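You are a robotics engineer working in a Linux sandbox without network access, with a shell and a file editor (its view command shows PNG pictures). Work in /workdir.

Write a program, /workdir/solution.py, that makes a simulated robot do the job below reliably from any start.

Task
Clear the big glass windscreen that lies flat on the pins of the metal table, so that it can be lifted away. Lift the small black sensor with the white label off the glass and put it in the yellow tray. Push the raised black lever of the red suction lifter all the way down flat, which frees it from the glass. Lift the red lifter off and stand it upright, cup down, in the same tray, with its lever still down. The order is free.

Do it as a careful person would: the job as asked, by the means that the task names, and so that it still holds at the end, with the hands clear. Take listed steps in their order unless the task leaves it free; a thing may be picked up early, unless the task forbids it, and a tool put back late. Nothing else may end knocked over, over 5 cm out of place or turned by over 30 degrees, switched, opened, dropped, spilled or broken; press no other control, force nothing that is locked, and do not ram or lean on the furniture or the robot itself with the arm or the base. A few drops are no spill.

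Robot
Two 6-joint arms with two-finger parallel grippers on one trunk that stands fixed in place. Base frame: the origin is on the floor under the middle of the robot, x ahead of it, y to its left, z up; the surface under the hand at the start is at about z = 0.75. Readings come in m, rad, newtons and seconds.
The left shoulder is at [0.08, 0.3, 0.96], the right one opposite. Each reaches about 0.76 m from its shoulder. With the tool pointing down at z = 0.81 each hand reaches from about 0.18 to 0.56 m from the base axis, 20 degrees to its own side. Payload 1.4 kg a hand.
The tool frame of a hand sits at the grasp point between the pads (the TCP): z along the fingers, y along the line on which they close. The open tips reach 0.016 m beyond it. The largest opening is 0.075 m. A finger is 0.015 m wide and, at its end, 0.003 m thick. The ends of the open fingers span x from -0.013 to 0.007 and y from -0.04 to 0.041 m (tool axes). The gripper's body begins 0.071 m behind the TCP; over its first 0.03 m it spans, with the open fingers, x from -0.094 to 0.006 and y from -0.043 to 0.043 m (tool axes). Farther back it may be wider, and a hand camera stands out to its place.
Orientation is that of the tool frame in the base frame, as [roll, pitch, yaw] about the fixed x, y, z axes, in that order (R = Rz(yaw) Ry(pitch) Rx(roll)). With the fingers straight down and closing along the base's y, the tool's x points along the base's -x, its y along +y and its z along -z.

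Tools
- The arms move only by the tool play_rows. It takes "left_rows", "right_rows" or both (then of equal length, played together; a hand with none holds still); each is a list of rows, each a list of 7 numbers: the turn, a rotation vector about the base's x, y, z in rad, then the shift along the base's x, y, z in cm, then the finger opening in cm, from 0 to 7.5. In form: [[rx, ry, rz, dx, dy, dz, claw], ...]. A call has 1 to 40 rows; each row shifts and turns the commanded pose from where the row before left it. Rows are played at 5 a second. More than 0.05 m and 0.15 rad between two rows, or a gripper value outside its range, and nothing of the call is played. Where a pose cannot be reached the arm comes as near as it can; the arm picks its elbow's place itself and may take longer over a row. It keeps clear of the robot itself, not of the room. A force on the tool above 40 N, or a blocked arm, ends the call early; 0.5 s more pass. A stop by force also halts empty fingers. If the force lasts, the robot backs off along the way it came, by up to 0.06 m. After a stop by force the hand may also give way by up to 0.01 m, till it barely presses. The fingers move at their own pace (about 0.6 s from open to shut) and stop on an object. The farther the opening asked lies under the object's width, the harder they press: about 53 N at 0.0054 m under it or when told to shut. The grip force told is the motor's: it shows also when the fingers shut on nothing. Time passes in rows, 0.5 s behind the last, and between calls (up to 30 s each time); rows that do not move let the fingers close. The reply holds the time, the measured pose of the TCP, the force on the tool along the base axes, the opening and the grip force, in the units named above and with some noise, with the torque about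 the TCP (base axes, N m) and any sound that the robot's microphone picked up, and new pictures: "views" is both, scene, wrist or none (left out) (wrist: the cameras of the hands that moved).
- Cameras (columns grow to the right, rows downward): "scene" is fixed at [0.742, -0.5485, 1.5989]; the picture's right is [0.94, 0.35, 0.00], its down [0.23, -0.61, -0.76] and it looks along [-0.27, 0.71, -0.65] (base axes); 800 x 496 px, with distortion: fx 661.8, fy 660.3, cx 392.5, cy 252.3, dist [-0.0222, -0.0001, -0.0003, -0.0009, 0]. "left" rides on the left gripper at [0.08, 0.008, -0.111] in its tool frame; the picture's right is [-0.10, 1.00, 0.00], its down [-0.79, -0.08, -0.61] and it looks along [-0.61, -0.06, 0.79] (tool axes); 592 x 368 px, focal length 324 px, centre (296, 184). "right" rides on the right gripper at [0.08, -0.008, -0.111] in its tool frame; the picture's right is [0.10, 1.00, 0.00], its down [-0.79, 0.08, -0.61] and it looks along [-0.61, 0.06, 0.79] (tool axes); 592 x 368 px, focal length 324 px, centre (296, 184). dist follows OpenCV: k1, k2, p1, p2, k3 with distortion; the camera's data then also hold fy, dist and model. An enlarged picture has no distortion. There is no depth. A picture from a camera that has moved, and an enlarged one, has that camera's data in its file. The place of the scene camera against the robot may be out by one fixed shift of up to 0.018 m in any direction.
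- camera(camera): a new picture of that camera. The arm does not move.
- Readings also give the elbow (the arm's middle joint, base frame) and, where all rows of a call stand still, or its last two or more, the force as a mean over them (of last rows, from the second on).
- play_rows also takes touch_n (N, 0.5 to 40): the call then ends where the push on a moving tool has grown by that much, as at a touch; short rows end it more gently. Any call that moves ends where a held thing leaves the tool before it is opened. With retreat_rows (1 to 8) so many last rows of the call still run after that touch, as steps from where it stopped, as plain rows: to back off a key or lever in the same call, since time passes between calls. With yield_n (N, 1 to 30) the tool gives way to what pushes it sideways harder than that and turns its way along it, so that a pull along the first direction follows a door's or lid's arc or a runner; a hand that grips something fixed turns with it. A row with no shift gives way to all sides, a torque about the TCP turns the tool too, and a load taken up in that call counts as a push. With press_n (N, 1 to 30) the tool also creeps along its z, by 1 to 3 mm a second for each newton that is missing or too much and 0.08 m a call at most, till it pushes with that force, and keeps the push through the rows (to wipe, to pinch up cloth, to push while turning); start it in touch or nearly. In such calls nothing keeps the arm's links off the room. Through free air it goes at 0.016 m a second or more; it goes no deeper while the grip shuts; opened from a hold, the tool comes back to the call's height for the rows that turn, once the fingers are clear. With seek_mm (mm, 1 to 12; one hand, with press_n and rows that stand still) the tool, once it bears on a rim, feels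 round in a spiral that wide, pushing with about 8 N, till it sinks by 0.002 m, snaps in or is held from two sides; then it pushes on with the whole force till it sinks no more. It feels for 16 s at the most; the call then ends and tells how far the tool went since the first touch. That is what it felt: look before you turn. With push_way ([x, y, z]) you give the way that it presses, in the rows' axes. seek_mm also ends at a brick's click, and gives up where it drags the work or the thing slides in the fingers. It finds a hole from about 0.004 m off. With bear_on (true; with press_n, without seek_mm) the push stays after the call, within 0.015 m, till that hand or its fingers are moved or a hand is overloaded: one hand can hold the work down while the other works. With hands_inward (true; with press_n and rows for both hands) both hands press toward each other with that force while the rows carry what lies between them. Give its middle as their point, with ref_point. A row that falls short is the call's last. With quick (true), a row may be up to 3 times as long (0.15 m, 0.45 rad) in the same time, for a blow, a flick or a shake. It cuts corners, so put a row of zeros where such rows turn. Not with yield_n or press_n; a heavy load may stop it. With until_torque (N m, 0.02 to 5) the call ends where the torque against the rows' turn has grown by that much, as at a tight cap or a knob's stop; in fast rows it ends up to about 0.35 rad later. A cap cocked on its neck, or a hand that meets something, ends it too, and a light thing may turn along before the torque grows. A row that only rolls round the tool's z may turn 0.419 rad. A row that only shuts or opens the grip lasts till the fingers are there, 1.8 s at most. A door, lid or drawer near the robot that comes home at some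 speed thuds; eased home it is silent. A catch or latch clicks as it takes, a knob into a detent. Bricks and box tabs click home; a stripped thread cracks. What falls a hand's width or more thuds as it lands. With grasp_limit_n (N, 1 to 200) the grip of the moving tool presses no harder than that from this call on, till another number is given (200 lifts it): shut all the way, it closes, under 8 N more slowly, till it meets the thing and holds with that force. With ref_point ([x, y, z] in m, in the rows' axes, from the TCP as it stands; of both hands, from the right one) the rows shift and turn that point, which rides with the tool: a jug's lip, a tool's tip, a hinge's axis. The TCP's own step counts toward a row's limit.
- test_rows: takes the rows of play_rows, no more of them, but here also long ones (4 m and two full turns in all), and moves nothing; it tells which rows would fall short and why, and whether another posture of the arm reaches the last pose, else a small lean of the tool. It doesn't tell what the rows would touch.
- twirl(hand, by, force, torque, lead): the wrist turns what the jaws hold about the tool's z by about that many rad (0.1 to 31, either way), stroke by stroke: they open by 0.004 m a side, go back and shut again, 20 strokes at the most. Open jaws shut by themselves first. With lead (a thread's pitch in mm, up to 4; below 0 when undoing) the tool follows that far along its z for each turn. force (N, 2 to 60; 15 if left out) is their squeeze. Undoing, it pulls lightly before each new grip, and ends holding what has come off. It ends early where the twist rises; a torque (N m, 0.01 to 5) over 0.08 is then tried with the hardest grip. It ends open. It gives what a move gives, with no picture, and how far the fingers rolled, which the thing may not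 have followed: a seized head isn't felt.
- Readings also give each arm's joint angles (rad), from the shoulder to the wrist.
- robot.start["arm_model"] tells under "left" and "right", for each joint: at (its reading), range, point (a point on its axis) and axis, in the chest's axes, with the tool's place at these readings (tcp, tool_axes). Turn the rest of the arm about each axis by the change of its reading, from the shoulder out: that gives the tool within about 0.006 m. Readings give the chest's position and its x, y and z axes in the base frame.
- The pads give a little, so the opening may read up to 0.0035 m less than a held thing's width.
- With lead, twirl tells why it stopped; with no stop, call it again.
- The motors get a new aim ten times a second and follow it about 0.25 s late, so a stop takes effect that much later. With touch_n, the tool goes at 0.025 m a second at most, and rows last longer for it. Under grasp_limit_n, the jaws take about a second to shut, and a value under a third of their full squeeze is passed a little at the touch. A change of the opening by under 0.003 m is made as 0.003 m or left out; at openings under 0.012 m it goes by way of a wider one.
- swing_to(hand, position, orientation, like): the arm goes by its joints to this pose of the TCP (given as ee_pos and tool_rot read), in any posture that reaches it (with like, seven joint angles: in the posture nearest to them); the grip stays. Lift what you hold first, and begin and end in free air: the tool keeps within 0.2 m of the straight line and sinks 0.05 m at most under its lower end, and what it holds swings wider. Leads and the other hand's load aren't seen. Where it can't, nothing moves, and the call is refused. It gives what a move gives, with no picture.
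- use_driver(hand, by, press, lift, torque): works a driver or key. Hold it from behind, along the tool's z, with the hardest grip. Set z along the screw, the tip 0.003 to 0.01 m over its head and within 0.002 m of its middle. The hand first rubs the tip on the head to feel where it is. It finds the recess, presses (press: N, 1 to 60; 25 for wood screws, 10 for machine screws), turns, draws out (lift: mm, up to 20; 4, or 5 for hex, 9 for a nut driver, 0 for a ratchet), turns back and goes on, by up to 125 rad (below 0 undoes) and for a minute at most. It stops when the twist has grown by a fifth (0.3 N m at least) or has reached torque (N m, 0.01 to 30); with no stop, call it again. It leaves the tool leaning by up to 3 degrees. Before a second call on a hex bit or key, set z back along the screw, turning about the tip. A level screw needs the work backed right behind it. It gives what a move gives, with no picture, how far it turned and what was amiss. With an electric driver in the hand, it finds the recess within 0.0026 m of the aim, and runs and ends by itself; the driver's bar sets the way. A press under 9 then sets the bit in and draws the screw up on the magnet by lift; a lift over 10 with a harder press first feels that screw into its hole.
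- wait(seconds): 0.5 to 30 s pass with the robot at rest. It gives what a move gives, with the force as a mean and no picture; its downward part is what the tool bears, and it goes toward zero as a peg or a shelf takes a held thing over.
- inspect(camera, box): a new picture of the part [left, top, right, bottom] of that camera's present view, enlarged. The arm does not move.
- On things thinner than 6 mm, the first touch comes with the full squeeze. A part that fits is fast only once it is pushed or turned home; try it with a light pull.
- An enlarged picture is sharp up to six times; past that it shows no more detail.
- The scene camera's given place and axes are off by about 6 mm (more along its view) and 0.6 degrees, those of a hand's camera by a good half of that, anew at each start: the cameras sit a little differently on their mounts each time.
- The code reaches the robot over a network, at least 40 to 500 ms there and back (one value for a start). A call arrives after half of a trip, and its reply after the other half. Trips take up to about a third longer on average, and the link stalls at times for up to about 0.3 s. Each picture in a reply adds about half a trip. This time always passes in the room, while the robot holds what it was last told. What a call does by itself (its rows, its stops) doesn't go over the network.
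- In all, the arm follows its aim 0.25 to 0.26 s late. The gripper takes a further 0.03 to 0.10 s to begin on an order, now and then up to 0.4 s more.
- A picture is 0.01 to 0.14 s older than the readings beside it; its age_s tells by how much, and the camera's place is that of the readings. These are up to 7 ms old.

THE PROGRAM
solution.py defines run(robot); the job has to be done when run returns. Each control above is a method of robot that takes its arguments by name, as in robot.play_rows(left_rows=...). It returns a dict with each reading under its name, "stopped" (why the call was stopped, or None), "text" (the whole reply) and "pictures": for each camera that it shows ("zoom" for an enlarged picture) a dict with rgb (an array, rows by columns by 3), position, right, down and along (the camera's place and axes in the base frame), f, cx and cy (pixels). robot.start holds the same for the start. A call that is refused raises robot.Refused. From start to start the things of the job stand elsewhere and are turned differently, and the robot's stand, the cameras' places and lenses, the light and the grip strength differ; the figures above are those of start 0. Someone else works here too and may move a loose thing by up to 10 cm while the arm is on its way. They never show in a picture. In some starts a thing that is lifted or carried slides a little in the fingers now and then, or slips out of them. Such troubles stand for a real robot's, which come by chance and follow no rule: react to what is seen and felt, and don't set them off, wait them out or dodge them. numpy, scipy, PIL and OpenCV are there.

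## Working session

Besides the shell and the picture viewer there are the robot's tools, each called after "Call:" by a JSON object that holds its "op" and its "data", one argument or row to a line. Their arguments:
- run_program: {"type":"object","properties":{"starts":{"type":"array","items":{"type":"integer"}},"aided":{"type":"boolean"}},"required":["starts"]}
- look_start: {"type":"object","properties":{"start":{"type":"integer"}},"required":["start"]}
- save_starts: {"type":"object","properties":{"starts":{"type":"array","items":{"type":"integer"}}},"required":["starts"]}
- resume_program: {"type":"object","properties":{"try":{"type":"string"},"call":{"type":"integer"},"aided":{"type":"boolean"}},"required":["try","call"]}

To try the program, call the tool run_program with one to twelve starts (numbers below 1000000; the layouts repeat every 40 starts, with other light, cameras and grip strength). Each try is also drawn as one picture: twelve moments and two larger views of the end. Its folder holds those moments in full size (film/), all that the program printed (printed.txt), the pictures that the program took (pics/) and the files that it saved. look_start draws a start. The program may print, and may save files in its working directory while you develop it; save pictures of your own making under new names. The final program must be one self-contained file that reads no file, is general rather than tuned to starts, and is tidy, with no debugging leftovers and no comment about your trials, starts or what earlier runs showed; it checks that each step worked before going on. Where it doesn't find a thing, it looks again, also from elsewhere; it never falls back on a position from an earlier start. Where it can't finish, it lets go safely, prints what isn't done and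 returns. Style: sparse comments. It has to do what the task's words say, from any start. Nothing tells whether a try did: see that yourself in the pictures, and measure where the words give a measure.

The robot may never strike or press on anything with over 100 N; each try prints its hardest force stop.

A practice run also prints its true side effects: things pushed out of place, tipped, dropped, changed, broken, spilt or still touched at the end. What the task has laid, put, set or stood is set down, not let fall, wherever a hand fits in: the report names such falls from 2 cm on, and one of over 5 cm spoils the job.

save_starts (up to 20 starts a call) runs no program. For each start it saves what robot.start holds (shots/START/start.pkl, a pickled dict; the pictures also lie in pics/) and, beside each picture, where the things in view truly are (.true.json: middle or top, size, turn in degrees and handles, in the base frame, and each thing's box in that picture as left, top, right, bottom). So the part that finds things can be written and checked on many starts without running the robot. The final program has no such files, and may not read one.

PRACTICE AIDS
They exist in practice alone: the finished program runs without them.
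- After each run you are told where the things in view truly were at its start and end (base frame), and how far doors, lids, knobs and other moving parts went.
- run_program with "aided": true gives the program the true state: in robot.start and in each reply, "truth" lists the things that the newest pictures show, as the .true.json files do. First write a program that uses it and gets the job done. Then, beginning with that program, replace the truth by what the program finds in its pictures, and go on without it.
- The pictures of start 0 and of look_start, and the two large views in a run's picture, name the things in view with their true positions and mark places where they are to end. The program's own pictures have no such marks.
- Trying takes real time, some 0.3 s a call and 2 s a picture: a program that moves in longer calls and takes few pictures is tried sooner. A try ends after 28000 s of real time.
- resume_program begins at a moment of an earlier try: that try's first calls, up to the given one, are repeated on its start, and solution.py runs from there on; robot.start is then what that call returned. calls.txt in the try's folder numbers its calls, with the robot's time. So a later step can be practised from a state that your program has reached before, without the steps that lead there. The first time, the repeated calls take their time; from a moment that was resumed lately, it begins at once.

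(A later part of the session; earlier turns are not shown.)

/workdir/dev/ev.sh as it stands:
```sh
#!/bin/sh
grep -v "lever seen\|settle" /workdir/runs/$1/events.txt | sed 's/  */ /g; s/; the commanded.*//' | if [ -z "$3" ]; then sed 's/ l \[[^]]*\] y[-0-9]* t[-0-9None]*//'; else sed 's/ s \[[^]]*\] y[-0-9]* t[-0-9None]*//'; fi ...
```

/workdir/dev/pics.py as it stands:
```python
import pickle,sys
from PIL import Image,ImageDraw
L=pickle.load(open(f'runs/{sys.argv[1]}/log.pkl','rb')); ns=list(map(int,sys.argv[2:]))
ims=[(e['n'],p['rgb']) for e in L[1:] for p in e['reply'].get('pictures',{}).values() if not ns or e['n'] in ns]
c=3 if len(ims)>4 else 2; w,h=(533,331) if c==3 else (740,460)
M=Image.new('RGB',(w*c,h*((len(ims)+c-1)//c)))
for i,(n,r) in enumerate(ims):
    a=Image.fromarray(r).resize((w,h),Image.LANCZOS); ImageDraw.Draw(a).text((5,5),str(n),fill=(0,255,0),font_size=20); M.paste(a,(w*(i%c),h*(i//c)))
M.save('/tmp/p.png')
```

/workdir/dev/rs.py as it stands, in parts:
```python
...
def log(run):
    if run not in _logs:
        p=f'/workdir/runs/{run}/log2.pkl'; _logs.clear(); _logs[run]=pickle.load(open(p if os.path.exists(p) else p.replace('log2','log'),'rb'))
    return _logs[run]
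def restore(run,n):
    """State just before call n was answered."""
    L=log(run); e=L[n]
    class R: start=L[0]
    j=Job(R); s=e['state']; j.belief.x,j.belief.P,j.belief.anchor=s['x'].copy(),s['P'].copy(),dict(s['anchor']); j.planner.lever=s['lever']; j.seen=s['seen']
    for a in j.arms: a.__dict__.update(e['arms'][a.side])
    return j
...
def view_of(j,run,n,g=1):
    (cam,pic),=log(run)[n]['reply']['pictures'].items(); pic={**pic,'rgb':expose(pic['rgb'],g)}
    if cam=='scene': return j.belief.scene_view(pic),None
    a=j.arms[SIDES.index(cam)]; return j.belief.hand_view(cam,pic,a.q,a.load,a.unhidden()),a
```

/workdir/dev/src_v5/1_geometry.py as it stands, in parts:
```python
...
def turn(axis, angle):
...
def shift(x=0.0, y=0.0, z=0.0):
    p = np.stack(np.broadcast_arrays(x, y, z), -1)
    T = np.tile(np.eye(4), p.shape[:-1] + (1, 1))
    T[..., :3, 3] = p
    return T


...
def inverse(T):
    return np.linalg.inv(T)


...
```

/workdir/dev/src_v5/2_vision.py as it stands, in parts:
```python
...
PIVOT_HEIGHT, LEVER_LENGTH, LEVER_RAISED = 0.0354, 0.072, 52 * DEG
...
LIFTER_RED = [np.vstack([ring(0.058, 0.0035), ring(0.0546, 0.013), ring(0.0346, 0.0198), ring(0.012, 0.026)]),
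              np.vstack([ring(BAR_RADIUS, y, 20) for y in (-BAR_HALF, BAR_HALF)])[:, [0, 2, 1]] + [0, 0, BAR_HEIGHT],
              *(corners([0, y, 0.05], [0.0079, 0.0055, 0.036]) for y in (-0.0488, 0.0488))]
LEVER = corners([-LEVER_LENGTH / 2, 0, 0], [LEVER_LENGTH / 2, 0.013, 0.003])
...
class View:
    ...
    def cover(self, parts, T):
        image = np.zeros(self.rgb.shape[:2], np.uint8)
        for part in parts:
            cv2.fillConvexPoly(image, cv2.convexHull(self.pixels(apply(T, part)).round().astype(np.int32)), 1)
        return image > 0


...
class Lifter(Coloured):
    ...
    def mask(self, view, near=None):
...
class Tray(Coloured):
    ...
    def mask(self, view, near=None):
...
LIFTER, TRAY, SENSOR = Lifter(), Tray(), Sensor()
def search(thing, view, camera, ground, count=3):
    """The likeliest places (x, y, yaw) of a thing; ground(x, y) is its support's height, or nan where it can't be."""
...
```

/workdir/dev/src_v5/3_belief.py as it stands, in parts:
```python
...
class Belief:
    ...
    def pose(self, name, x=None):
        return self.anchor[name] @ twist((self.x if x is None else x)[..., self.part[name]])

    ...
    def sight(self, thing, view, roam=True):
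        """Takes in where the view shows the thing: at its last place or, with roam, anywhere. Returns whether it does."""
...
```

```bash
cd /workdir && dev/ev.sh 034_start36 85-235 l | head -135; python3 dev/pics.py 034_start36 120 122 124 191 214 240
```

```text
 87 279.8 slide [ 0 0 -3] [ 570 72 1083] HELD[ 0 2 -2] tray[-48 22] l [ 571 54 1048] y-2 t6 -0.0
 87 279.8 PLACE_LIFTER
 87 279.8 APPROACH cost 0.3 lean 48
 99 293.8 travel left miss [-1 0 0] lean 48 q [-0.8 0.62 1.47 0.73 0.82 -1.65] HELD[0 2 5] tray[-48 22] l [ 255 -129 856] y-43 t7 tray[-235 -4]
100 293.8 hold [-0.4 -1.5 -3.3] [ 1.2 -4.3 1.1]
100 293.8 sight tray hand ok 1.00/0.2 d [ 5.8 0.5 -2.9] range 0.34 err [-2 1 1 1]
103 298.6 slide [-1 0 -1] [ 262 -118 899] HELD[ 2 -3 6] tray[-48 22] l [ 253 -123 854] y-40 t8 tray[-230 -1] -0.0
103 298.6 spot [-227 -5 6] yaw -119 tilt 8 tray err [-2 1 1 1]
108 304.6 slide [0 0 0] [ 263 -118 858] HELD[ 0 -4 6] tray[-48 22] l [ 255 -122 813] y-40 t9 tray[-228 -3] -0.0
112 309.3 slide [ 1 -1 7] [ 263 -119 850] HELD[ 0 -5 4] tray[-48 22] l [ 256 -123 806] y-40 t8 tray[-229 -4] -0.0
117 317.3 grip 0.048 0.0478 tray[-48 22] l [ 260 -117 798] y-39 t0 tray[-223 -6]
118 320.1 slide [ 0 1 -3] [279 -88 873] tray[-48 22] l [ 260 -117 798] y-39 t0 tray[-223 -6] -0.0
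118 320.1 LOOK lifter
119 324.4 travel left miss [-2 0 0] lean 34 q [-0.69 0.62 1.61 1.06 0.6 -1.26] tray[-48 22] l [ 260 -117 798] y-39 t0 tray[-223 -6]
120 324.4 sight lifter hand ok 1.00/0.9 d [-1.6 -1.7 -2.2] range 0.25 err [-2 -7 1 -1]
120 324.4 FETCH_LIFTER
120 324.4 LOOK lifter
121 330.3 travel left miss [-1 1 -3] lean 21 q [-0.94 0.65 1.23 1.47 0.32 -1.78] tray[-48 22] l [ 260 -117 798] y-39 t0 tray[-223 -6]
122 330.3 sight lifter hand ok 0.99/1.0 d [ 0.9 1.7 -0.6] range 0.25 err [-3 -6 1 -1]
122 330.3 sight sensor hand ok 1.08/1.0 d [-4.1 -0.5 0.1] range 0.31 err [-2 2 0 0]
122 330.3 SETBACK in fetch_lifter the lever is not down
122 330.3 PUSH_LEVER
122 330.3 LOOK lifter
123 337.8 travel left miss [ 0 -1 0] lean 33 q [-1.03 0.24 1.9 0.41 0.11 -1.69] tray[-48 22] l [ 331 -101 798] y-33 t0 tray[-192 -73]
124 337.8 sight lifter hand ok NEW 1.00/1.0 d [-23.6 53.2 45.8] range 0.30 err [-2 -4 1 2]
124 337.8 sight sensor hand MISS 0.04/1.0 d [0. 0. 0.] range 0.30 err [-2 2 0 0]
124 337.8 FETCH_LIFTER
124 337.8 LOOK lifter
125 346.6 travel left miss [ 0 1 -1] lean 23 q [-0.77 0.82 0.91 1.44 0.41 -1.56] tray[-48 22] l [ 331 -101 798] y-33 t0 tray[-192 -73]
126 346.6 sight lifter hand ok 1.00/1.0 d [ 1.2 2. -0.7] range 0.27 err [-2 -1 1 0]
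126 346.6 sight sensor hand ok 1.02/1.0 d [ 0.5 -0.2 0.6] range 0.32 err [-2 3 -1 0]
126 346.6 SETBACK in fetch_lifter the lever is not down
126 346.6 PUSH_LEVER
126 346.6 LOOK lifter
130 379.2 travel right miss [ 0 0 -2] lean 47 q [ 1.24 0.35 1.83 0.99 0.85 -0.13] tray[-48 22] l [ 331 -101 798] y-33 t0 tray[-192 -73]
131 379.2 sight lifter hand ok 1.00/1.0 d [-3.4 4. 3. ] range 0.27 err [2 0 1 1]
131 379.2 FETCH_LIFTER
131 379.2 LOOK lifter
135 403.9 travel left miss [ 0 -1 1] lean 20 q [-0.76 0.75 0.94 1.31 0.35 -1.67] tray[-48 22] l [ 331 -101 798] y-33 t0 tray[-192 -73]
136 403.9 sight lifter hand ok 1.00/1.0 d [ 0.7 -1.1 -0.9] range 0.28 err [1 0 1 1]
136 403.9 sight sensor hand ok 1.09/1.0 d [ 0.9 -0.7 0.1] range 0.34 err [-1 3 -1 0]
136 403.9 APPROACH cost inf lean 18
137 406.9 travel left miss [-2 0 -2] lean 18 q [-0.76 0.77 1. 1.31 0.33 -1.74] tray[-48 22] l [ 331 -101 798] y-33 t0 tray[-192 -73]
138 406.9 sight lifter hand ok 1.00/1.0 d [-0.1 -0.5 -0.8] range 0.26 err [1 0 2 1]
138 406.9 sight sensor hand ok 1.05/1.0 d [ 0.4 -0.2 0.4] range 0.32 err [-1 3 -1 0]
139 409.2 slide [-2 1 -2] [338 -90 882] tray[-48 22] l [ 331 -101 798] y-33 t0 tray[-192 -73] -0.0
142 415.4 slide [ 1 -1 2] [ 332 -105 838] tray[-48 22] l [ 331 -101 798] y-33 t0 tray[-192 -73] -0.0
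145 420.8 grip 0 0.021 tray[-48 22] l [ 331 -100 799] y-33 t0 tray[-191 -72]
149 425.5 slide [-3 3 -9] [ 328 -101 842] HELD[2 0 1] tray[-48 22] l [327 -97 803] y-33 t1 tray[-189 -68] -0.0
153 430.3 slide [-1 2 -5] [ 330 -103 861] HELD[3 1 1] tray[-48 22] l [ 328 -100 822] y-33 t1 tray[-192 -69] -0.0
157 435.1 slide [-2 2 -5] [ 329 -102 876] HELD[4 1 1] tray[-48 22] l [ 327 -100 837] y-33 t1 tray[-192 -68] -0.0
160 438.7 PLACE_LIFTER
160 438.7 APPROACH cost 0.4 lean 18
163 442.6 travel left miss [ 0 -1 3] lean 18 q [-0.89 0.75 0.98 1.33 0.33 -1.73] HELD[4 1 2] tray[-48 22] l [ 286 -122 854] y-40 t1 tray[-222 -33]
164 442.6 hold [ 0.1 -1.7 2.7] [-0.1 -1.7 2.4]
164 442.6 sight tray hand ok 0.95/0.7 0.35/0.3 0.29/0.3 d [1.1 1.4 0.3] range 0.37 err [0 2 1 1]
164 442.6 sight sensor hand ok 1.09/1.0 d [-0.3 0.6 0. ] range 0.34 err [-1 2 -1 0]
168 449.1 slide [0 0 4] [ 290 -122 894] HELD[ 3 -1 3] tray[-48 22] l [ 287 -119 855] y-43 t1 tray[-219 -33] -0.0
171 452.7 spot [-221 -34 -1] yaw -119 tilt 0 tray err [0 2 1 1]
176 458.6 slide [ 2 -2 1] [ 292 -124 848] HELD[ 3 -2 3] tray[-48 22] l [ 289 -120 809] y-43 t1 tray[-219 -35] -0.0
183 466.9 slide [ 0 -1 7] [ 291 -123 838] HELD[ 1 -2 3] tray[-48 22] l [ 289 -119 800] y-43 t1 tray[-218 -35] -0.0
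188 474.0 grip 0.048 0.048 tray[-48 22] l [ 288 -118 798] y-43 t0 tray[-218 -34]
189 476.7 slide [-1 1 -3] [ 299 -111 874] tray[-48 22] l [ 288 -118 798] y-43 t0 tray[-218 -34] -0.0
189 476.7 LOOK lifter
190 479.6 travel left miss [0 0 0] lean 25 q [-0.85 0.81 0.94 1.27 0.43 -1.51] tray[-48 22] l [ 288 -118 798] y-43 t0 tray[-218 -34]
191 479.6 sight lifter hand ok 1.00/1.0 d [-0.9 2.2 -0.6] range 0.27 err [ 3 -2 1 0]
191 479.6 sight sensor hand ok 1.09/1.0 d [-0. 0.5 0.4] range 0.33 err [-1 2 -1 1]
191 479.6 FETCH_LIFTER
191 479.6 LOOK lifter
192 485.5 travel left miss [-1 0 -1] lean 18 q [-0.87 0.75 1.06 1.59 0.18 -1.47] tray[-48 22] l [ 288 -118 798] y-43 t0 tray[-218 -34]
193 485.5 sight lifter hand ok 1.00/0.9 d [-0.7 0.3 -0.3] range 0.25 err [ 3 -3 1 0]
193 485.5 sight tray hand ok 1.00/1.0 d [ 0.3 -0. 0.7] range 0.32 err [0 2 1 1]
193 485.5 APPROACH cost inf lean 12
194 490.5 travel left miss [1 0 0] lean 12 q [-0.9 0.79 0.91 1.4 0.22 -1.68] tray[-48 22] l [ 288 -118 798] y-43 t0 tray[-218 -34]
195 490.5 sight lifter hand ok 1.00/1.0 d [ 0.5 -0.8 -0.9] range 0.26 err [ 2 -3 1 0]
195 490.5 sight sensor hand ok 1.04/1.0 d [ 0. -0.2 0.1] range 0.33 err [ 0 2 -1 0]
196 492.8 slide [ 1 0 -1] [ 296 -116 884] tray[-48 22] l [ 288 -118 798] y-43 t0 tray[-218 -34] -0.0
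197 495.6 slide [ 0 -1 0] [ 288 -124 835] tray[-48 22] l [ 288 -118 798] y-43 t0 tray[-218 -34] -0.0
198 497.5 grip 0 0.0208 tray[-48 22] l [ 288 -118 799] y-43 t0 tray[-218 -34]
202 502.1 slide [-3 3 -9] [ 286 -121 842] HELD[ 4 -2 2] tray[-48 22] l [ 285 -115 804] y-43 t1 tray[-215 -30] -0.0
206 506.7 SETBACK in fetch_lifter the lifter slipped out of the fingers
206 506.7 FIND lifter
207 508.1 STOP stopped in row 1 (left hand): the held thing left the tool
208 509.1 SETBACK in find the left arm was stopped (stopped in row 1 (left hand): the held thing left the tool
208 509.1 FIND lifter
211 523.8 sight lifter scene ok 1.00/1.0 d [-7.7 0.6 0.9] range 0.98 err [-2 -3 0 1]
211 523.8 FETCH_LIFTER
211 523.8 LOOK lifter
213 541.5 travel left miss [1 0 0] lean 28 q [-0.82 0.67 1.42 1.2 0.48 -1.65] tray[-48 22] l [ 288 -123 798] y-40 t0 tray[-223 -35]
214 541.5 sight lifter hand ok 1.00/0.9 d [-2.8 0.8 -2. ] range 0.22 err [-1 -4 1 1]
214 541.5 SETBACK in fetch_lifter the lever is not down
214 541.5 FETCH_SENSOR
214 541.5 LOOK sensor
216 563.2 travel left miss [-1 -2 0] lean 12 q [-0.88 0.36 1.79 0.82 0.16 1.03] tray[-48 22] l [ 288 -123 798] y-40 t0 tray[-223 -35]
217 563.2 sight sensor hand ok 1.08/1.0 d [1.6 3.9 4.1] range 0.18 err [-1 2 -1 1]
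217 563.2 APPROACH cost 0.6 lean 5
218 569.7 grip 0.075 0.0745 tray[-48 22] l [ 288 -123 798] y-40 t0 tray[-223 -35]
219 572.0 travel left miss [ 0 0 -1] lean 5 q [-0.92 0.39 1.76 0.93 0.1 0.92] tray[-48 22] l [ 288 -123 798] y-40 t0 tray[-223 -35]
220 572.0 sight sensor hand ok 1.06/1.0 d [0.6 0.3 0.8] range 0.19 err [-1 2 -1 1]
221 574.6 slide [ 0 0 -1] [268 66 821] tray[-48 22] l [ 288 -123 798] y-40 t0 tray[-223 -35] -0.0
222 577.5 slide [ 0 -2 0] [268 63 772] tray[-48 22] l [ 288 -123 798] y-40 t0 tray[-223 -35] -0.0
223 579.4 grip 0 0.055 tray[-47 20] l [ 288 -123 798] y-40 t0 tray[-223 -35]
224 581.7 slide [ 0 0 -2] [268 65 811] HELD[-2 1 -2] tray[-47 22] l [ 288 -123 798] y-40 t0 tray[-223 -35] -0.0
224 581.7 PLACE_SENSOR
224 581.7 APPROACH cost 0.4 lean 5
225 587.9 travel left miss [ 1 -1 -1] lean 6 q [-0.63 0.18 2.01 0.88 0.1 0.98] HELD[-2 2 -4] tray[56 26] l [ 288 -123 798] y-40 t0 tray[-223 -35]
226 587.9 sight tray hand ok 0.90/1.0 d [-1.4 -1.5 0.5] range 0.23 err [-1 3 1 1]
226 587.9 sight lifter hand ok 1.00/0.5 d [2.4 0.1 0.1] range 0.42 err [ 0 -2 1 1]
227 590.3 slide [ 0 -1 -1] [282 167 828] HELD[-2 1 -3] tray[56 28] l [ 288 -123 798] y-40 t0 tray[-223 -35] -0.0
227 590.3 spot [66 28 4] yaw 12 tilt 0 tray err [-1 3 1 1]
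228 593.3 slide [ 0 -2 -1] [282 165 785] HELD[-4 1 -3] tray[56 26] l [ 288 -123 798] y-40 t0 tray[-223 -35] -0.0
230 597.1 slide [0 1 0] [285 178 781] HELD[-3 2 -2] tray[67 26] l [ 288 -123 798] y-40 t0 tray[-223 -35] -0.0
231 599.2 slide [0 2 0] [284 179 771] HELD[-3 2 -3] tray[68 28] l [ 288 -123 798] y-40 t0 tray[-223 -35] -0.0
232 601.2 grip 0.067 0.067 tray[67 25] l [ 288 -123 798] y-40 t0 tray[-223 -35]
233 604.5 slide [ 0 2 -1] [285 180 823] tray[67 25] l [ 288 -123 798] y-40 t0 tray[-223 -35] -0.0
233 604.5 LOOK sensor
234 607.6 travel left miss [ 0 0 -2] lean 2 q [-0.74 0.31 1.89 0.89 -0.01 1.24] tray[67 25] l [ 288 -123 798] y-40 t0 tray[-223 -35]
235 607.6 sight sensor hand ok 1.04/1.0 d [-2.6 -0.2 3. ] range 0.19 err [-3 2 -1 0]
235 607.6 PUSH_LEVER
235 607.6 LOOK lifter
```

View /tmp/p.png

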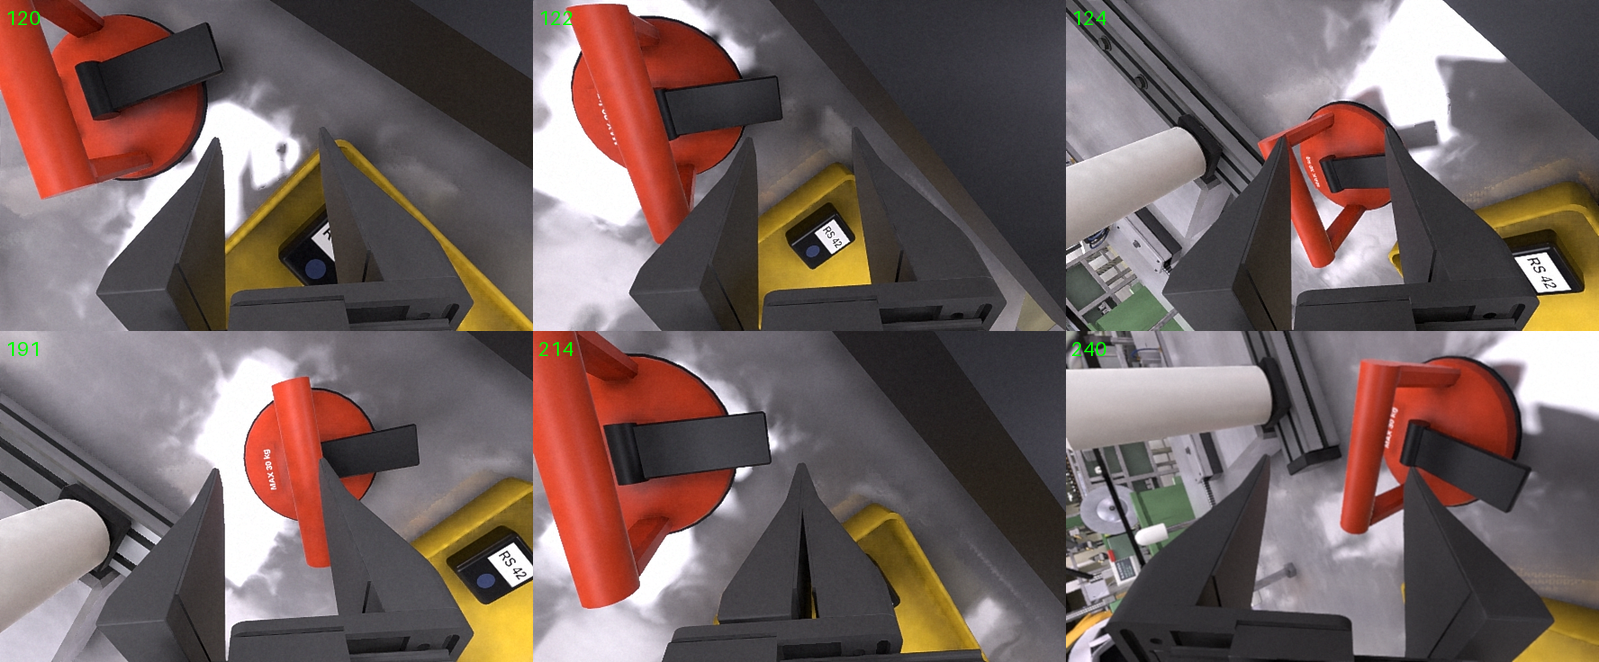

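```bash
cd /workdir && dev/ev.sh 034_start36 22-47 | grep -v sight; cat > /tmp/a.py <<'E'
exec(open('dev/rs.py').read())
import re
for run in sorted(os.listdir('runs')):
    if run[:3] not in ('032','033','034') or run.endswith('start0'): continue
    ev=[l.split() for l in open(f'runs/{run}/events.txt') if 'lever seen' in l]
    out=[]
    for e in ev[:18]:
        n=int(e[0]); L=log(run)
        if n+1>=len(L): continue
        j=restore(run,n); v,a=view_of(j,run,n); j.belief.sight(LIFTER,v)
        T=inverse(v.pose(j.belief.x))@j.belief.pose('lifter')
        red=v.cover(LIFTER_RED,T); m=LIFTER.mask(v,red)
        d=np.where(m,-1,1)*(red&v.free)
        ang=np.linspace(0,LEVER_RAISED,9)
        cov=[v.cover([LEVER],T@shift(z=PIVOT_HEIGHT)@turn(Y,x)) for x in ang]
        s=np.array([d[c].sum() for c in cov]); area=LEVER_LENGTH*0.026*(v.f/T[2,3])**2
        true=0 if float(e[-1])<10 else 8
        out.append('%s:%.2f/%.2f'%('F' if true==0 else 'R',(s[true]-s[8-true])/area,(s.max()-s[true])/area))
    print(run,' '.join(out),flush=True)
E
OMP_NUM_THREADS=1 python3 /tmp/a.py
```

```text
 22 92.1 FETCH_SENSOR
 22 92.1 LOOK sensor
 24 112.6 travel right miss [ 0 1 -2] lean 58 q [0.46 0.75 0.4 1.53 0.97 0.21] s [ 560 -167 984] y-59 t2
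 25 112.6 APPROACH cost 3.4 lean 61
 26 119.2 grip 0.075 0.0747 s [ 560 -167 984] y-59 t2
 27 123.9 travel right miss [1 0 2] lean 61 q [0.56 0.72 0.62 1.42 1.07 1.11] s [ 560 -167 984] y-59 t2
 30 128.4 slide [ 1 0 -1] [ 542 -147 1027] s [ 560 -167 984] y-59 t2 51.9
 31 131.9 slide [ 2 -1 2] [ 555 -161 990] s [ 560 -167 984] y-59 t2 51.9
 33 135.5 grip 0 0.0563 s [ 563 -170 984] y-51 t2
 34 138.2 slide [ 0 -1 -5] [ 554 -162 1024] HELD[-3 2 0] s [ 563 -170 1018] y-51 t2 51.9
 34 138.2 PLACE_SENSOR
 34 138.2 APPROACH cost 1.0 lean 38
 36 153.7 travel right miss [-2 -2 -4] lean 37 q [ 0.99 0.33 1.92 0.28 -0.22 -0.3 ] HELD[-3 3 8] s [262 52 817] y78 t22 tray[-57 27]
 38 156.2 slide [-2 -2 -4] [257 49 833] HELD[-5 2 6] s [263 53 819] y78 t21 tray[-56 26] 51.9
 39 157.8 spot [-69 25 13] yaw 0 tilt 22 tray err [-4 4 2 1]
 40 160.7 slide [-1 0 0] [259 51 795] HELD[-5 3 4] s [265 54 782] y78 t21 tray[-54 24] 51.9
 41 162.8 slide [1 0 0] [259 41 791] HELD[-3 3 9] s [263 44 773] y78 t23 tray[-64 24] 51.9
 42 164.8 slide [4 7 9] [262 48 788] HELD[-3 2 8] s [267 53 772] y78 t21 tray[-55 22] 51.9
 43 167.1 grip 0.067 0.067 s [269 60 765] y77 t0 tray[-48 22]
 44 170.4 slide [1 1 1] [259 42 833] s [269 60 765] y77 t0 tray[-48 22] 51.9
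 44 170.4 LOOK sensor
 45 175.3 travel right miss [-1 0 -2] lean 37 q [ 1.01 0.45 1.79 0.27 -0.17 -1.25] s [269 60 765] y77 t0 tray[-48 22]
 46 175.3 PUSH_LEVER
 46 175.3 LOOK lifter
032_start13 R:1.31/0.00 R:0.45/0.00 R:1.20/0.00 F:1.33/0.00 F:1.15/0.00 F:1.23/0.00
032_start16 R:1.03/0.00 R:0.91/0.00 R:1.23/0.00 F:1.32/0.00 F:1.14/0.00 F:1.17/0.00 F:1.35/0.00
032_start39 R:1.00/0.00 R:1.33/0.00 R:1.16/0.00 F:1.20/0.00 F:1.03/0.00 F:1.18/0.00 F:1.26/0.00
033_start13 R:1.29/0.00 R:0.42/0.00 R:1.31/0.00 F:1.33/0.00 F:1.18/0.00 F:1.13/0.00
033_start34 R:1.02/0.00 R:1.27/0.00 R:1.18/0.00 F:1.34/0.00 F:1.22/0.00 F:1.26/0.00
033_start39 R:0.99/0.00 R:1.16/0.00 R:1.23/0.00 F:1.20/0.00 F:1.03/0.00 F:1.18/0.00 F:1.23/0.00
034_start27 R:0.89/0.00 R:1.19/0.00 R:1.17/0.00 R:1.20/0.00 F:1.42/0.00 F:1.18/0.00 F:1.31/0.00
034_start34 R:0.85/0.00 R:1.13/0.00 R:1.07/0.00 R:1.13/0.00 F:1.36/0.00 F:1.23/0.00 F:1.22/0.00
034_start36 R:0.44/0.00 R:0.73/0.00 R:1.28/0.00 R:1.19/0.00 F:1.24/0.00 F:1.03/0.00 F:1.33/0.03 F:0.46/0.00 F:1.06/0.07 F:0.26/0.01 F:0.95/0.01 F:0.23/0.01 F:0.21/0.01 F:0.21/0.01 F:0.60/0.05 F:0.40/0.00 F:0.33/0.16 F:1.17/0.00
034_start38 R:1.09/0.00 R:1.21/0.00 R:1.27/0.00 R:1.14/0.00 F:1.37/0.00 F:1.12/0.00 F:1.26/0.00
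034_start40 R:0.76/0.00 R:1.11/0.00 R:0.99/0.00 R:1.44/0.00 F:1.65/0.00 F:1.50/0.00 F:1.53/0.00 F:1.12/0.00 F:1.21/0.00 F:1.10/0.00 F:1.25/0.00 F:1.16/0.00 F:1.12/0.00 F:1.13/0.00 F:1.20/0.00 F:1.12/0.00 F:0.99/0.00 F:1.17/0.00
```

```bash
cd /workdir && cat > /tmp/a.py <<'E'
import re,glob,numpy as np
for f in sorted(glob.glob('runs/0[23]*/events.txt')):
    ls=open(f).read().split('\n'); mode=None
    for i,l in enumerate(ls):
        if 'PLACE_SENSOR' in l: mode='s'
        if 'PLACE_LIFTER' in l or 'FETCH' in l: mode=None
        if mode=='s' and 'spot' in l: spot=re.search(r'spot \[([^]]*)\] yaw (\S+) tilt (\S+)',l).groups()
        if mode=='s' and re.search(r' grip 0\.0[56]',l):
            p=ls[i-1]
            g=lambda l:re.search(r' s \[([^]]*)\] y(\S+) t(\S+) tray\[([^]]*)\]',l)
            if g(p) and g(l) and 'slide' in p:
                a,b=g(p),g(l); A=np.array(a[4].split(),float);B=np.array(b[4].split(),float)
                print(f[5:16],'spot',spot[0],'tip',spot[2],'miss',re.search(r'slide\s+\[([^]]*)\]',p)[1],'z',a[1].split()[2],'t',a[3],A,'->',B,'d',B-A)
E
python3 /tmp/a.py | sed 's/  */ /g' | awk '$7!="0" || NR%4==0'
```

```text
027_start1/ spot -58 32 14 tip 22 miss 1 0 1 z 775 t 22 [-56. 30.] -> [-59. 23.] d [-3. -7.]
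027_start13 spot -57 -33 19 tip 32 miss -1 -1 1 z 778 t 32 [-57. -34.] -> [-55. -40.] d [ 2. -6.]
027_start27 spot -61 26 13 tip 22 miss 0 1 3 z 774 t 23 [ 57. -28.] -> [ 59. -30.] d [ 2. -2.]
027_start35 spot -53 -31 10 tip 12 miss 1 1 3 z 771 t 12 [49. 28.] -> [47. 32.] d [-2. 4.]
028_start11 spot -38 -183 3 tip 15 miss 0 0 2 z 767 t 15 [ 43. 177.] -> [ 45. 175.] d [ 2. -2.]
028_start14 spot -57 31 14 tip 22 miss -1 0 3 z 774 t 21 [-58. 33.] -> [-58. 34.] d [0. 1.]
028_start15 spot -58 -32 14 tip 22 miss 1 0 2 z 776 t 22 [-61. -28.] -> [-62. -25.] d [-1. 3.]
028_start17 spot 7 337 2 tip 15 miss 0 -1 -2 z 763 t 16 [ -3. -337.] -> [ -5. -337.] d [-2. 0.]
028_start17 spot 7 336 0 tip 15 miss -1 -1 1 z 766 t 16 [ -8. -336.] -> [ -9. -335.] d [-1. 1.]
028_start18 spot 64 26 16 tip 32 miss 1 0 2 z 776 t 32 [62. 28.] -> [57. 29.] d [-5. 1.]
028_start19 spot -65 -26 13 tip 22 miss 3 1 2 z 773 t 21 [61. 27.] -> [54. 27.] d [-7. 0.]
028_start2/ spot -58 -33 10 tip 12 miss 0 1 0 z 771 t 13 [-58. -32.] -> [-58. -32.] d [0. 0.]
028_start20 spot 57 -31 14 tip 22 miss 1 1 2 z 775 t 23 [-60. 28.] -> [-59. 34.] d [1. 6.]
028_start21 spot -65 26 13 tip 22 miss 4 2 12 z 786 t 21 [ 69. -32.] -> [ 63. -32.] d [-6. 0.]
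028_start4/ spot 67 13 4 tip 0 miss 2 2 5 z 766 t 0 [61. 19.] -> [61. 19.] d [0. 0.]
028_start8/ spot -61 -26 13 tip 22 miss -1 0 2 z 773 t 23 [61. 26.] -> [56. 26.] d [-5. 0.]
030_start12 spot -68 -25 16 tip 32 miss 1 2 4 z 775 t 31 [-60. -24.] -> [-53. -24.] d [7. 0.]
030_start15 spot 62 -37 10 tip 12 miss 2 4 7 z 771 t 12 [ 58. -36.] -> [ 60. -31.] d [2. 5.]
030_start17 spot 58 -36 14 tip 22 miss 1 -3 3 z 774 t 21 [-62. 38.] -> [-63. 33.] d [-1. -5.]
030_start22 spot -69 25 13 tip 22 miss 0 0 1 z 773 t 22 [ 69. -26.] -> [ 61. -26.] d [-8. 0.]
030_start23 spot -58 -36 14 tip 22 miss 0 6 8 z 775 t 23 [-61. -21.] -> [-63. -16.] d [-2. 5.]
030_start25 spot -64 -27 13 tip 22 miss 1 2 2 z 774 t 22 [56. 21.] -> [56. 20.] d [ 0. -1.]
030_start26 spot 62 38 9 tip 12 miss 1 -2 0 z 770 t 12 [-55. -38.] -> [-53. -38.] d [2. 0.]
030_start28 spot -60 35 19 tip 32 miss 1 2 3 z 785 t 33 [ 55. -32.] -> [ 60. -29.] d [5. 3.]
030_start8/ spot -69 32 13 tip 22 miss -1 5 4 z 772 t 20 [-51. 35.] -> [-53. 35.] d [-2. 0.]
031_start29 spot -64 -37 14 tip 22 miss 2 0 6 z 775 t 22 [55. 35.] -> [48. 35.] d [-7. 0.]
031_start30 spot -68 -25 16 tip 32 miss 2 1 3 z 777 t 32 [-54. -24.] -> [-61. -24.] d [-7. 0.]
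031_start32 spot -62 37 10 tip 12 miss -1 -2 1 z 771 t 12 [ 61. -38.] -> [ 59. -40.] d [-2. -2.]
031_start33 spot -58 36 14 tip 22 miss 0 1 2 z 775 t 22 [-58. 34.] -> [-60. 30.] d [-2. -4.]
031_start37 spot 58 36 14 tip 22 miss 3 0 4 z 775 t 22 [-63. -35.] -> [-62. -37.] d [ 1. -2.]
031_start38 spot -62 -37 10 tip 12 miss 1 3 2 z 770 t 11 [-62. -36.] -> [-63. -33.] d [-1. 3.]
034_start27 spot -68 25 16 tip 32 miss -1 -1 1 z 777 t 33 [ 63. -27.] -> [ 61. -28.] d [-2. -1.]
034_start34 spot 62 36 14 tip 22 miss 2 0 1 z 775 t 21 [62. 36.] -> [63. 31.] d [ 1. -5.]
034_start36 spot -69 25 13 tip 22 miss 4 7 9 z 772 t 21 [-55. 22.] -> [-48. 22.] d [7. 0.]
034_start38 spot -58 -36 14 tip 22 miss 0 0 1 z 775 t 22 [-59. -32.] -> [-63. -26.] d [-4. 6.]
034_start40 spot 68 -25 16 tip 32 miss 1 -1 1 z 776 t 32 [ 59. -22.] -> [ 51. -23.] d [-8. -1.]
```

```bash
cd /workdir && grep -l "slipped\|left the tool" runs/*/events.txt; for r in $(grep -l "slipped\|left the tool" runs/*/events.txt | cut -d/ -f2); do n=$(grep -m1 "slipped\|left the tool" runs/$r/events.txt | awk '{print $1}'); echo == $r $n; grep -v "lever seen\|settle\|sight" runs/$r/events.txt | sed 's/  */ /g' | awk -v n=$n '$1>=n-6 && $1<=n+4' | cut -c1-190 | head -9; done
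```

```text
runs/028_start15/events.txt
runs/031_start31/events.txt
runs/031_start36/events.txt
runs/034_start36/events.txt
== 028_start15 115
115 339.3 ['heard: thud']
115 339.3 STOP stopped (left hand): the held thing left the tool; the commanded pose is now the measured one
116 340.4 ['heard: thud, click']
116 340.4 SETBACK in approach the left arm was stopped (stopped (left hand): the held thing left the tool; the commanded pose is now the measured one)
117 340.4 APPROACH cost 0.1 lean 70
== 031_start31 74
 68 301.0 slide [4 0 1] [ 545 -207 1032] s [ 554 -187 984] y-124 t2 l [ 570 56 1005] y0 t6 51.9
 71 307.7 slide [1 1 2] [ 553 -193 992] s [ 554 -187 984] y-124 t2 l [ 570 56 1005] y0 t6 51.9
 73 311.6 grip 0 0.0561 s [ 556 -188 985] y-126 t2 l [ 570 56 1005] y0 t6
 74 314.0 STOP stopped in row 6 (right hand): the held thing left the tool; the commanded pose is now the measured one
 75 315.3 SETBACK in fetch_sensor the right arm was stopped (stopped in row 6 (right hand): the held thing left the tool; the commanded pose is now the measured one)
 75 315.3 FIND sensor
 77 323.2 FETCH_SENSOR
 77 323.2 LOOK sensor
== 031_start36 35
 29 136.6 travel right miss [ 0 -1 -1] lean 39 q [ 0.29 0.43 0.95 1.07 0.02 -0.07] s [ 558 -162 983] y-65 t2 l [ 570 56 1005] y0 t6
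 31 138.8 slide [ 0 0 -2] [ 535 -170 1034] s [ 558 -162 983] y-65 t2 l [ 570 56 1005] y0 t6 51.9
 32 141.8 slide [ 0 -1 0] [ 548 -167 991] s [ 558 -162 983] y-65 t2 l [ 570 56 1005] y0 t6 51.9
 33 143.6 grip 0 0.0455 s [ 560 -163 983] y-69 t2 l [ 570 56 1005] y0 t6
 34 146.1 slide [-1 -2 -4] [ 546 -168 1027] HELD[ 0 -1 1] s [ 558 -163 1018] y-69 t3 l [ 570 56 1005] y0 t6 51.9
 34 146.1 PLACE_SENSOR
 34 146.1 APPROACH cost 1.6 lean 40
 35 151.9 STOP stopped in row 8 (right hand): the held thing left the tool; the commanded pose is now the measured one
 36 153.0 SETBACK in approach the right arm was stopped (stopped in row 8 (right hand): the held thing left the tool; the commanded pose is now the measured one)
== 034_start36 206
202 502.1 slide [-3 3 -9] [ 286 -121 842] HELD[ 4 -2 2] s [269 60 765] y77 t0 tray[-48 22] l [ 285 -115 804] y-43 t1 tray[-215 -30] -0.0
206 506.7 SETBACK in fetch_lifter the lifter slipped out of the fingers
206 506.7 FIND lifter
207 508.1 STOP stopped in row 1 (left hand): the held thing left the tool; the commanded pose is now the measured one
208 509.1 SETBACK in find the left arm was stopped (stopped in row 1 (left hand): the held thing left the tool; the commanded pose is now the measured one)
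208 509.1 FIND lifter
```

```bash
cd /workdir && dev/ev.sh 031_start36 34-70 | head -50; echo; dev/ev.sh 028_start15 95-130 l | head -30; cat runs/028_start15/printed.txt | head; ls runs/028_start15
```

```text
 34 146.1 slide [-1 -2 -4] [ 546 -168 1027] HELD[ 0 -1 1] s [ 558 -163 1018] y-69 t3 51.9
 34 146.1 PLACE_SENSOR
 34 146.1 APPROACH cost 1.6 lean 40
 35 151.9 STOP stopped in row 8 (right hand): the held thing left the tool
 36 153.0 SETBACK in approach the right arm was stopped (stopped in row 8 (right hand): the held thing left the tool
 36 153.0 SETBACK in place_sensor the right arm was stopped (stopped in row 8 (right hand): the held thing left the tool
 36 153.0 FIND sensor
 39 163.5 sight sensor scene ok -2.99/1.0 1.08/1.0 -0.07/1.0 -0.07/1.0 d [ 43.4 17.7 -17.7] range 0.89 err [ 0 2 -3 0]
 39 163.5 PUSH_LEVER
 39 163.5 LOOK lifter
 41 181.8 travel left miss [ 0 -1 -5] lean 45 q [-0.45 0.23 1.14 0.99 -0.18 1.73] s [512 -59 977] y-42 t4
 42 181.8 sight lifter hand ok 1.00/1.0 d [-1.6 2.7 4. ] range 0.32 err [ 1 -1 1 1]
 42 181.8 sight sensor hand ok 0.94/1.0 d [3.8 4.7 8.7] range 0.39 err [ 0 -8 -3 0]
 42 181.8 LOOK tray
 43 190.5 travel left miss [ 1 -1 -3] lean 9 q [-0.59 0.32 1.8 1.03 0.15 0.08] s [512 -59 977] y-42 t4
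 44 190.5 sight tray hand ok 1.00/1.0 d [-1.1 3.8 6.4] range 0.23 err [-1 0 2 1]
 44 190.5 LOOK lifter
 45 199.8 travel left miss [ 0 -2 -2] lean 50 q [-0.8 0.41 1.12 1.04 -0.72 1.62] s [512 -59 977] y-42 t4
 46 199.8 sight lifter hand ok 0.99/1.0 d [ 0.3 -0.9 -2.5] range 0.27 err [ 2 -2 1 1]
 46 199.8 sight sensor hand ok 1.07/1.0 d [-0.5 -0.7 -0.3] range 0.29 err [ 2 -8 -3 1]
 46 199.8 APPROACH cost 0.0 lean 53
 47 202.5 grip 0 0.0 s [512 -59 977] y-42 t4
 48 208.1 travel left miss [-2 -1 -4] lean 52 q [-0.67 0.45 0.97 0.89 -0.46 0.75] s [512 -59 977] y-42 t4
 49 208.1 sight lifter hand ok 1.00/1.0 d [ 0.6 -1.5 -1.2] range 0.23 err [ 2 -2 1 1]
 49 208.1 sight sensor hand ok 1.04/1.0 d [1.1 0.1 0.3] range 0.27 err [ 3 -8 -3 1]
 50 210.5 slide [-1 0 -4] [ 527 63 1069] s [512 -59 977] y-42 t4 51.9
 52 215.1 slide [-2 -2 14] [ 525 58 1061] s [512 -59 977] y-42 t4 49.6
 53 217.4 slide [-6 -3 -3] [ 514 56 1038] s [512 -59 977] y-42 t4 29.6
 54 219.6 ['heard: click']
 54 219.6 slide [ -8 0 -16] [ 505 58 1015] s [512 -59 977] y-42 t4 0.0
 55 222.1 slide [-2 -1 -9] [ 504 56 1010] s [512 -59 977] y-42 t4 -0.0
 56 224.4 slide [ 3 -1 5] [ 506 54 1009] s [512 -59 977] y-42 t4 -0.0
 57 226.9 slide [ 1 0 -3] [ 481 60 1053] s [512 -59 977] y-42 t4 -0.0
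 57 226.9 FETCH_LIFTER
 57 226.9 LOOK lifter
 61 253.6 travel right miss [ 0 0 -2] lean 62 q [ 0.81 0.39 1.31 0.37 0.33 -1.78] s [512 -59 977] y-42 t4
 62 253.6 sight lifter hand ok 1.00/1.0 d [-1.6 -0.8 -3.5] range 0.24 err [ 1 -2 1 1]
 62 253.6 APPROACH cost 1.5 lean 68
 63 257.6 grip 0.048 0.0478 s [512 -59 977] y-42 t4
 64 260.7 travel right miss [0 1 0] lean 69 q [ 0.84 0.48 1.26 0.23 0.52 -1.34] s [512 -59 977] y-42 t4
 65 260.7 sight lifter hand ok 0.99/1.0 d [-1.5 1.9 -0.5] range 0.21 err [ 1 -2 1 1]
 66 262.9 slide [ 1 0 -2] [ 531 41 1059] s [512 -59 977] y-42 t4 -0.0
 70 271.0 slide [-1 0 2] [ 573 55 1044] s [512 -59 977] y-42 t4 -0.0

 97 288.4 slide [ 1 -1 -6] [ 673 163 1066] HELD[-1 2 3] tray[-62 -25] l [ 671 156 1026] y0 t6 -0.0
101 293.0 slide [ 1 0 -9] [ 673 164 1078] HELD[-1 3 3] tray[-62 -25] l [ 671 156 1038] y0 t6 -0.0
104 296.6 PLACE_LIFTER
104 296.6 APPROACH cost 1.3 lean 62
104 296.6 SETBACK in approach the left arm finds no clear way
104 296.6 SETBACK in place_lifter the left arm finds no clear way
104 296.6 PLACE_LIFTER
104 296.6 APPROACH cost 1.3 lean 62
104 296.6 SETBACK in approach the left arm finds no clear way
104 296.6 SETBACK in place_lifter the left arm finds no clear way
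104 296.6 PLACE_LIFTER
104 296.6 APPROACH cost 1.3 lean 62
104 296.6 SETBACK in approach the left arm finds no clear way
104 296.6 SETBACK in place_lifter the left arm finds no clear way
104 296.6 PLACE_LIFTER
104 296.6 APPROACH cost 1.3 lean 62
104 296.6 SETBACK in approach the left arm finds no clear way
104 296.6 SETBACK in place_lifter the left arm finds no clear way
104 296.6 PLACE_LIFTER
104 296.6 APPROACH cost 1.3 lean 62
104 296.6 SETBACK in approach the left arm finds no clear way
104 296.6 SETBACK in place_lifter the left arm finds no clear way
104 296.6 PLACE_LIFTER
104 296.6 APPROACH cost 1.3 lean 62
104 296.6 SETBACK in approach the left arm finds no clear way
104 296.6 SETBACK in place_lifter the left arm finds no clear way
104 296.6 PLACE_LIFTER
104 296.6 APPROACH cost 1.3 lean 62
104 296.6 SETBACK in approach the left arm finds no clear way
104 296.6 SETBACK in place_lifter the left arm finds no clear way
Setback: the left arm finds no clear way.
Setback: the left arm finds no clear way.
Setback: the left arm finds no clear way.
Setback: the left arm finds no clear way.
Setback: the left arm finds no clear way.
Setback: the left arm finds no clear way.
Setback: the left arm finds no clear way.
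Setback: the left arm finds no clear way.
Setback: the left arm finds no clear way.
Setback: the left arm finds no clear way.
calls.txt
events.txt
film
film.png
log.pkl
log2.pkl
pics
printed.txt
solution.py
```

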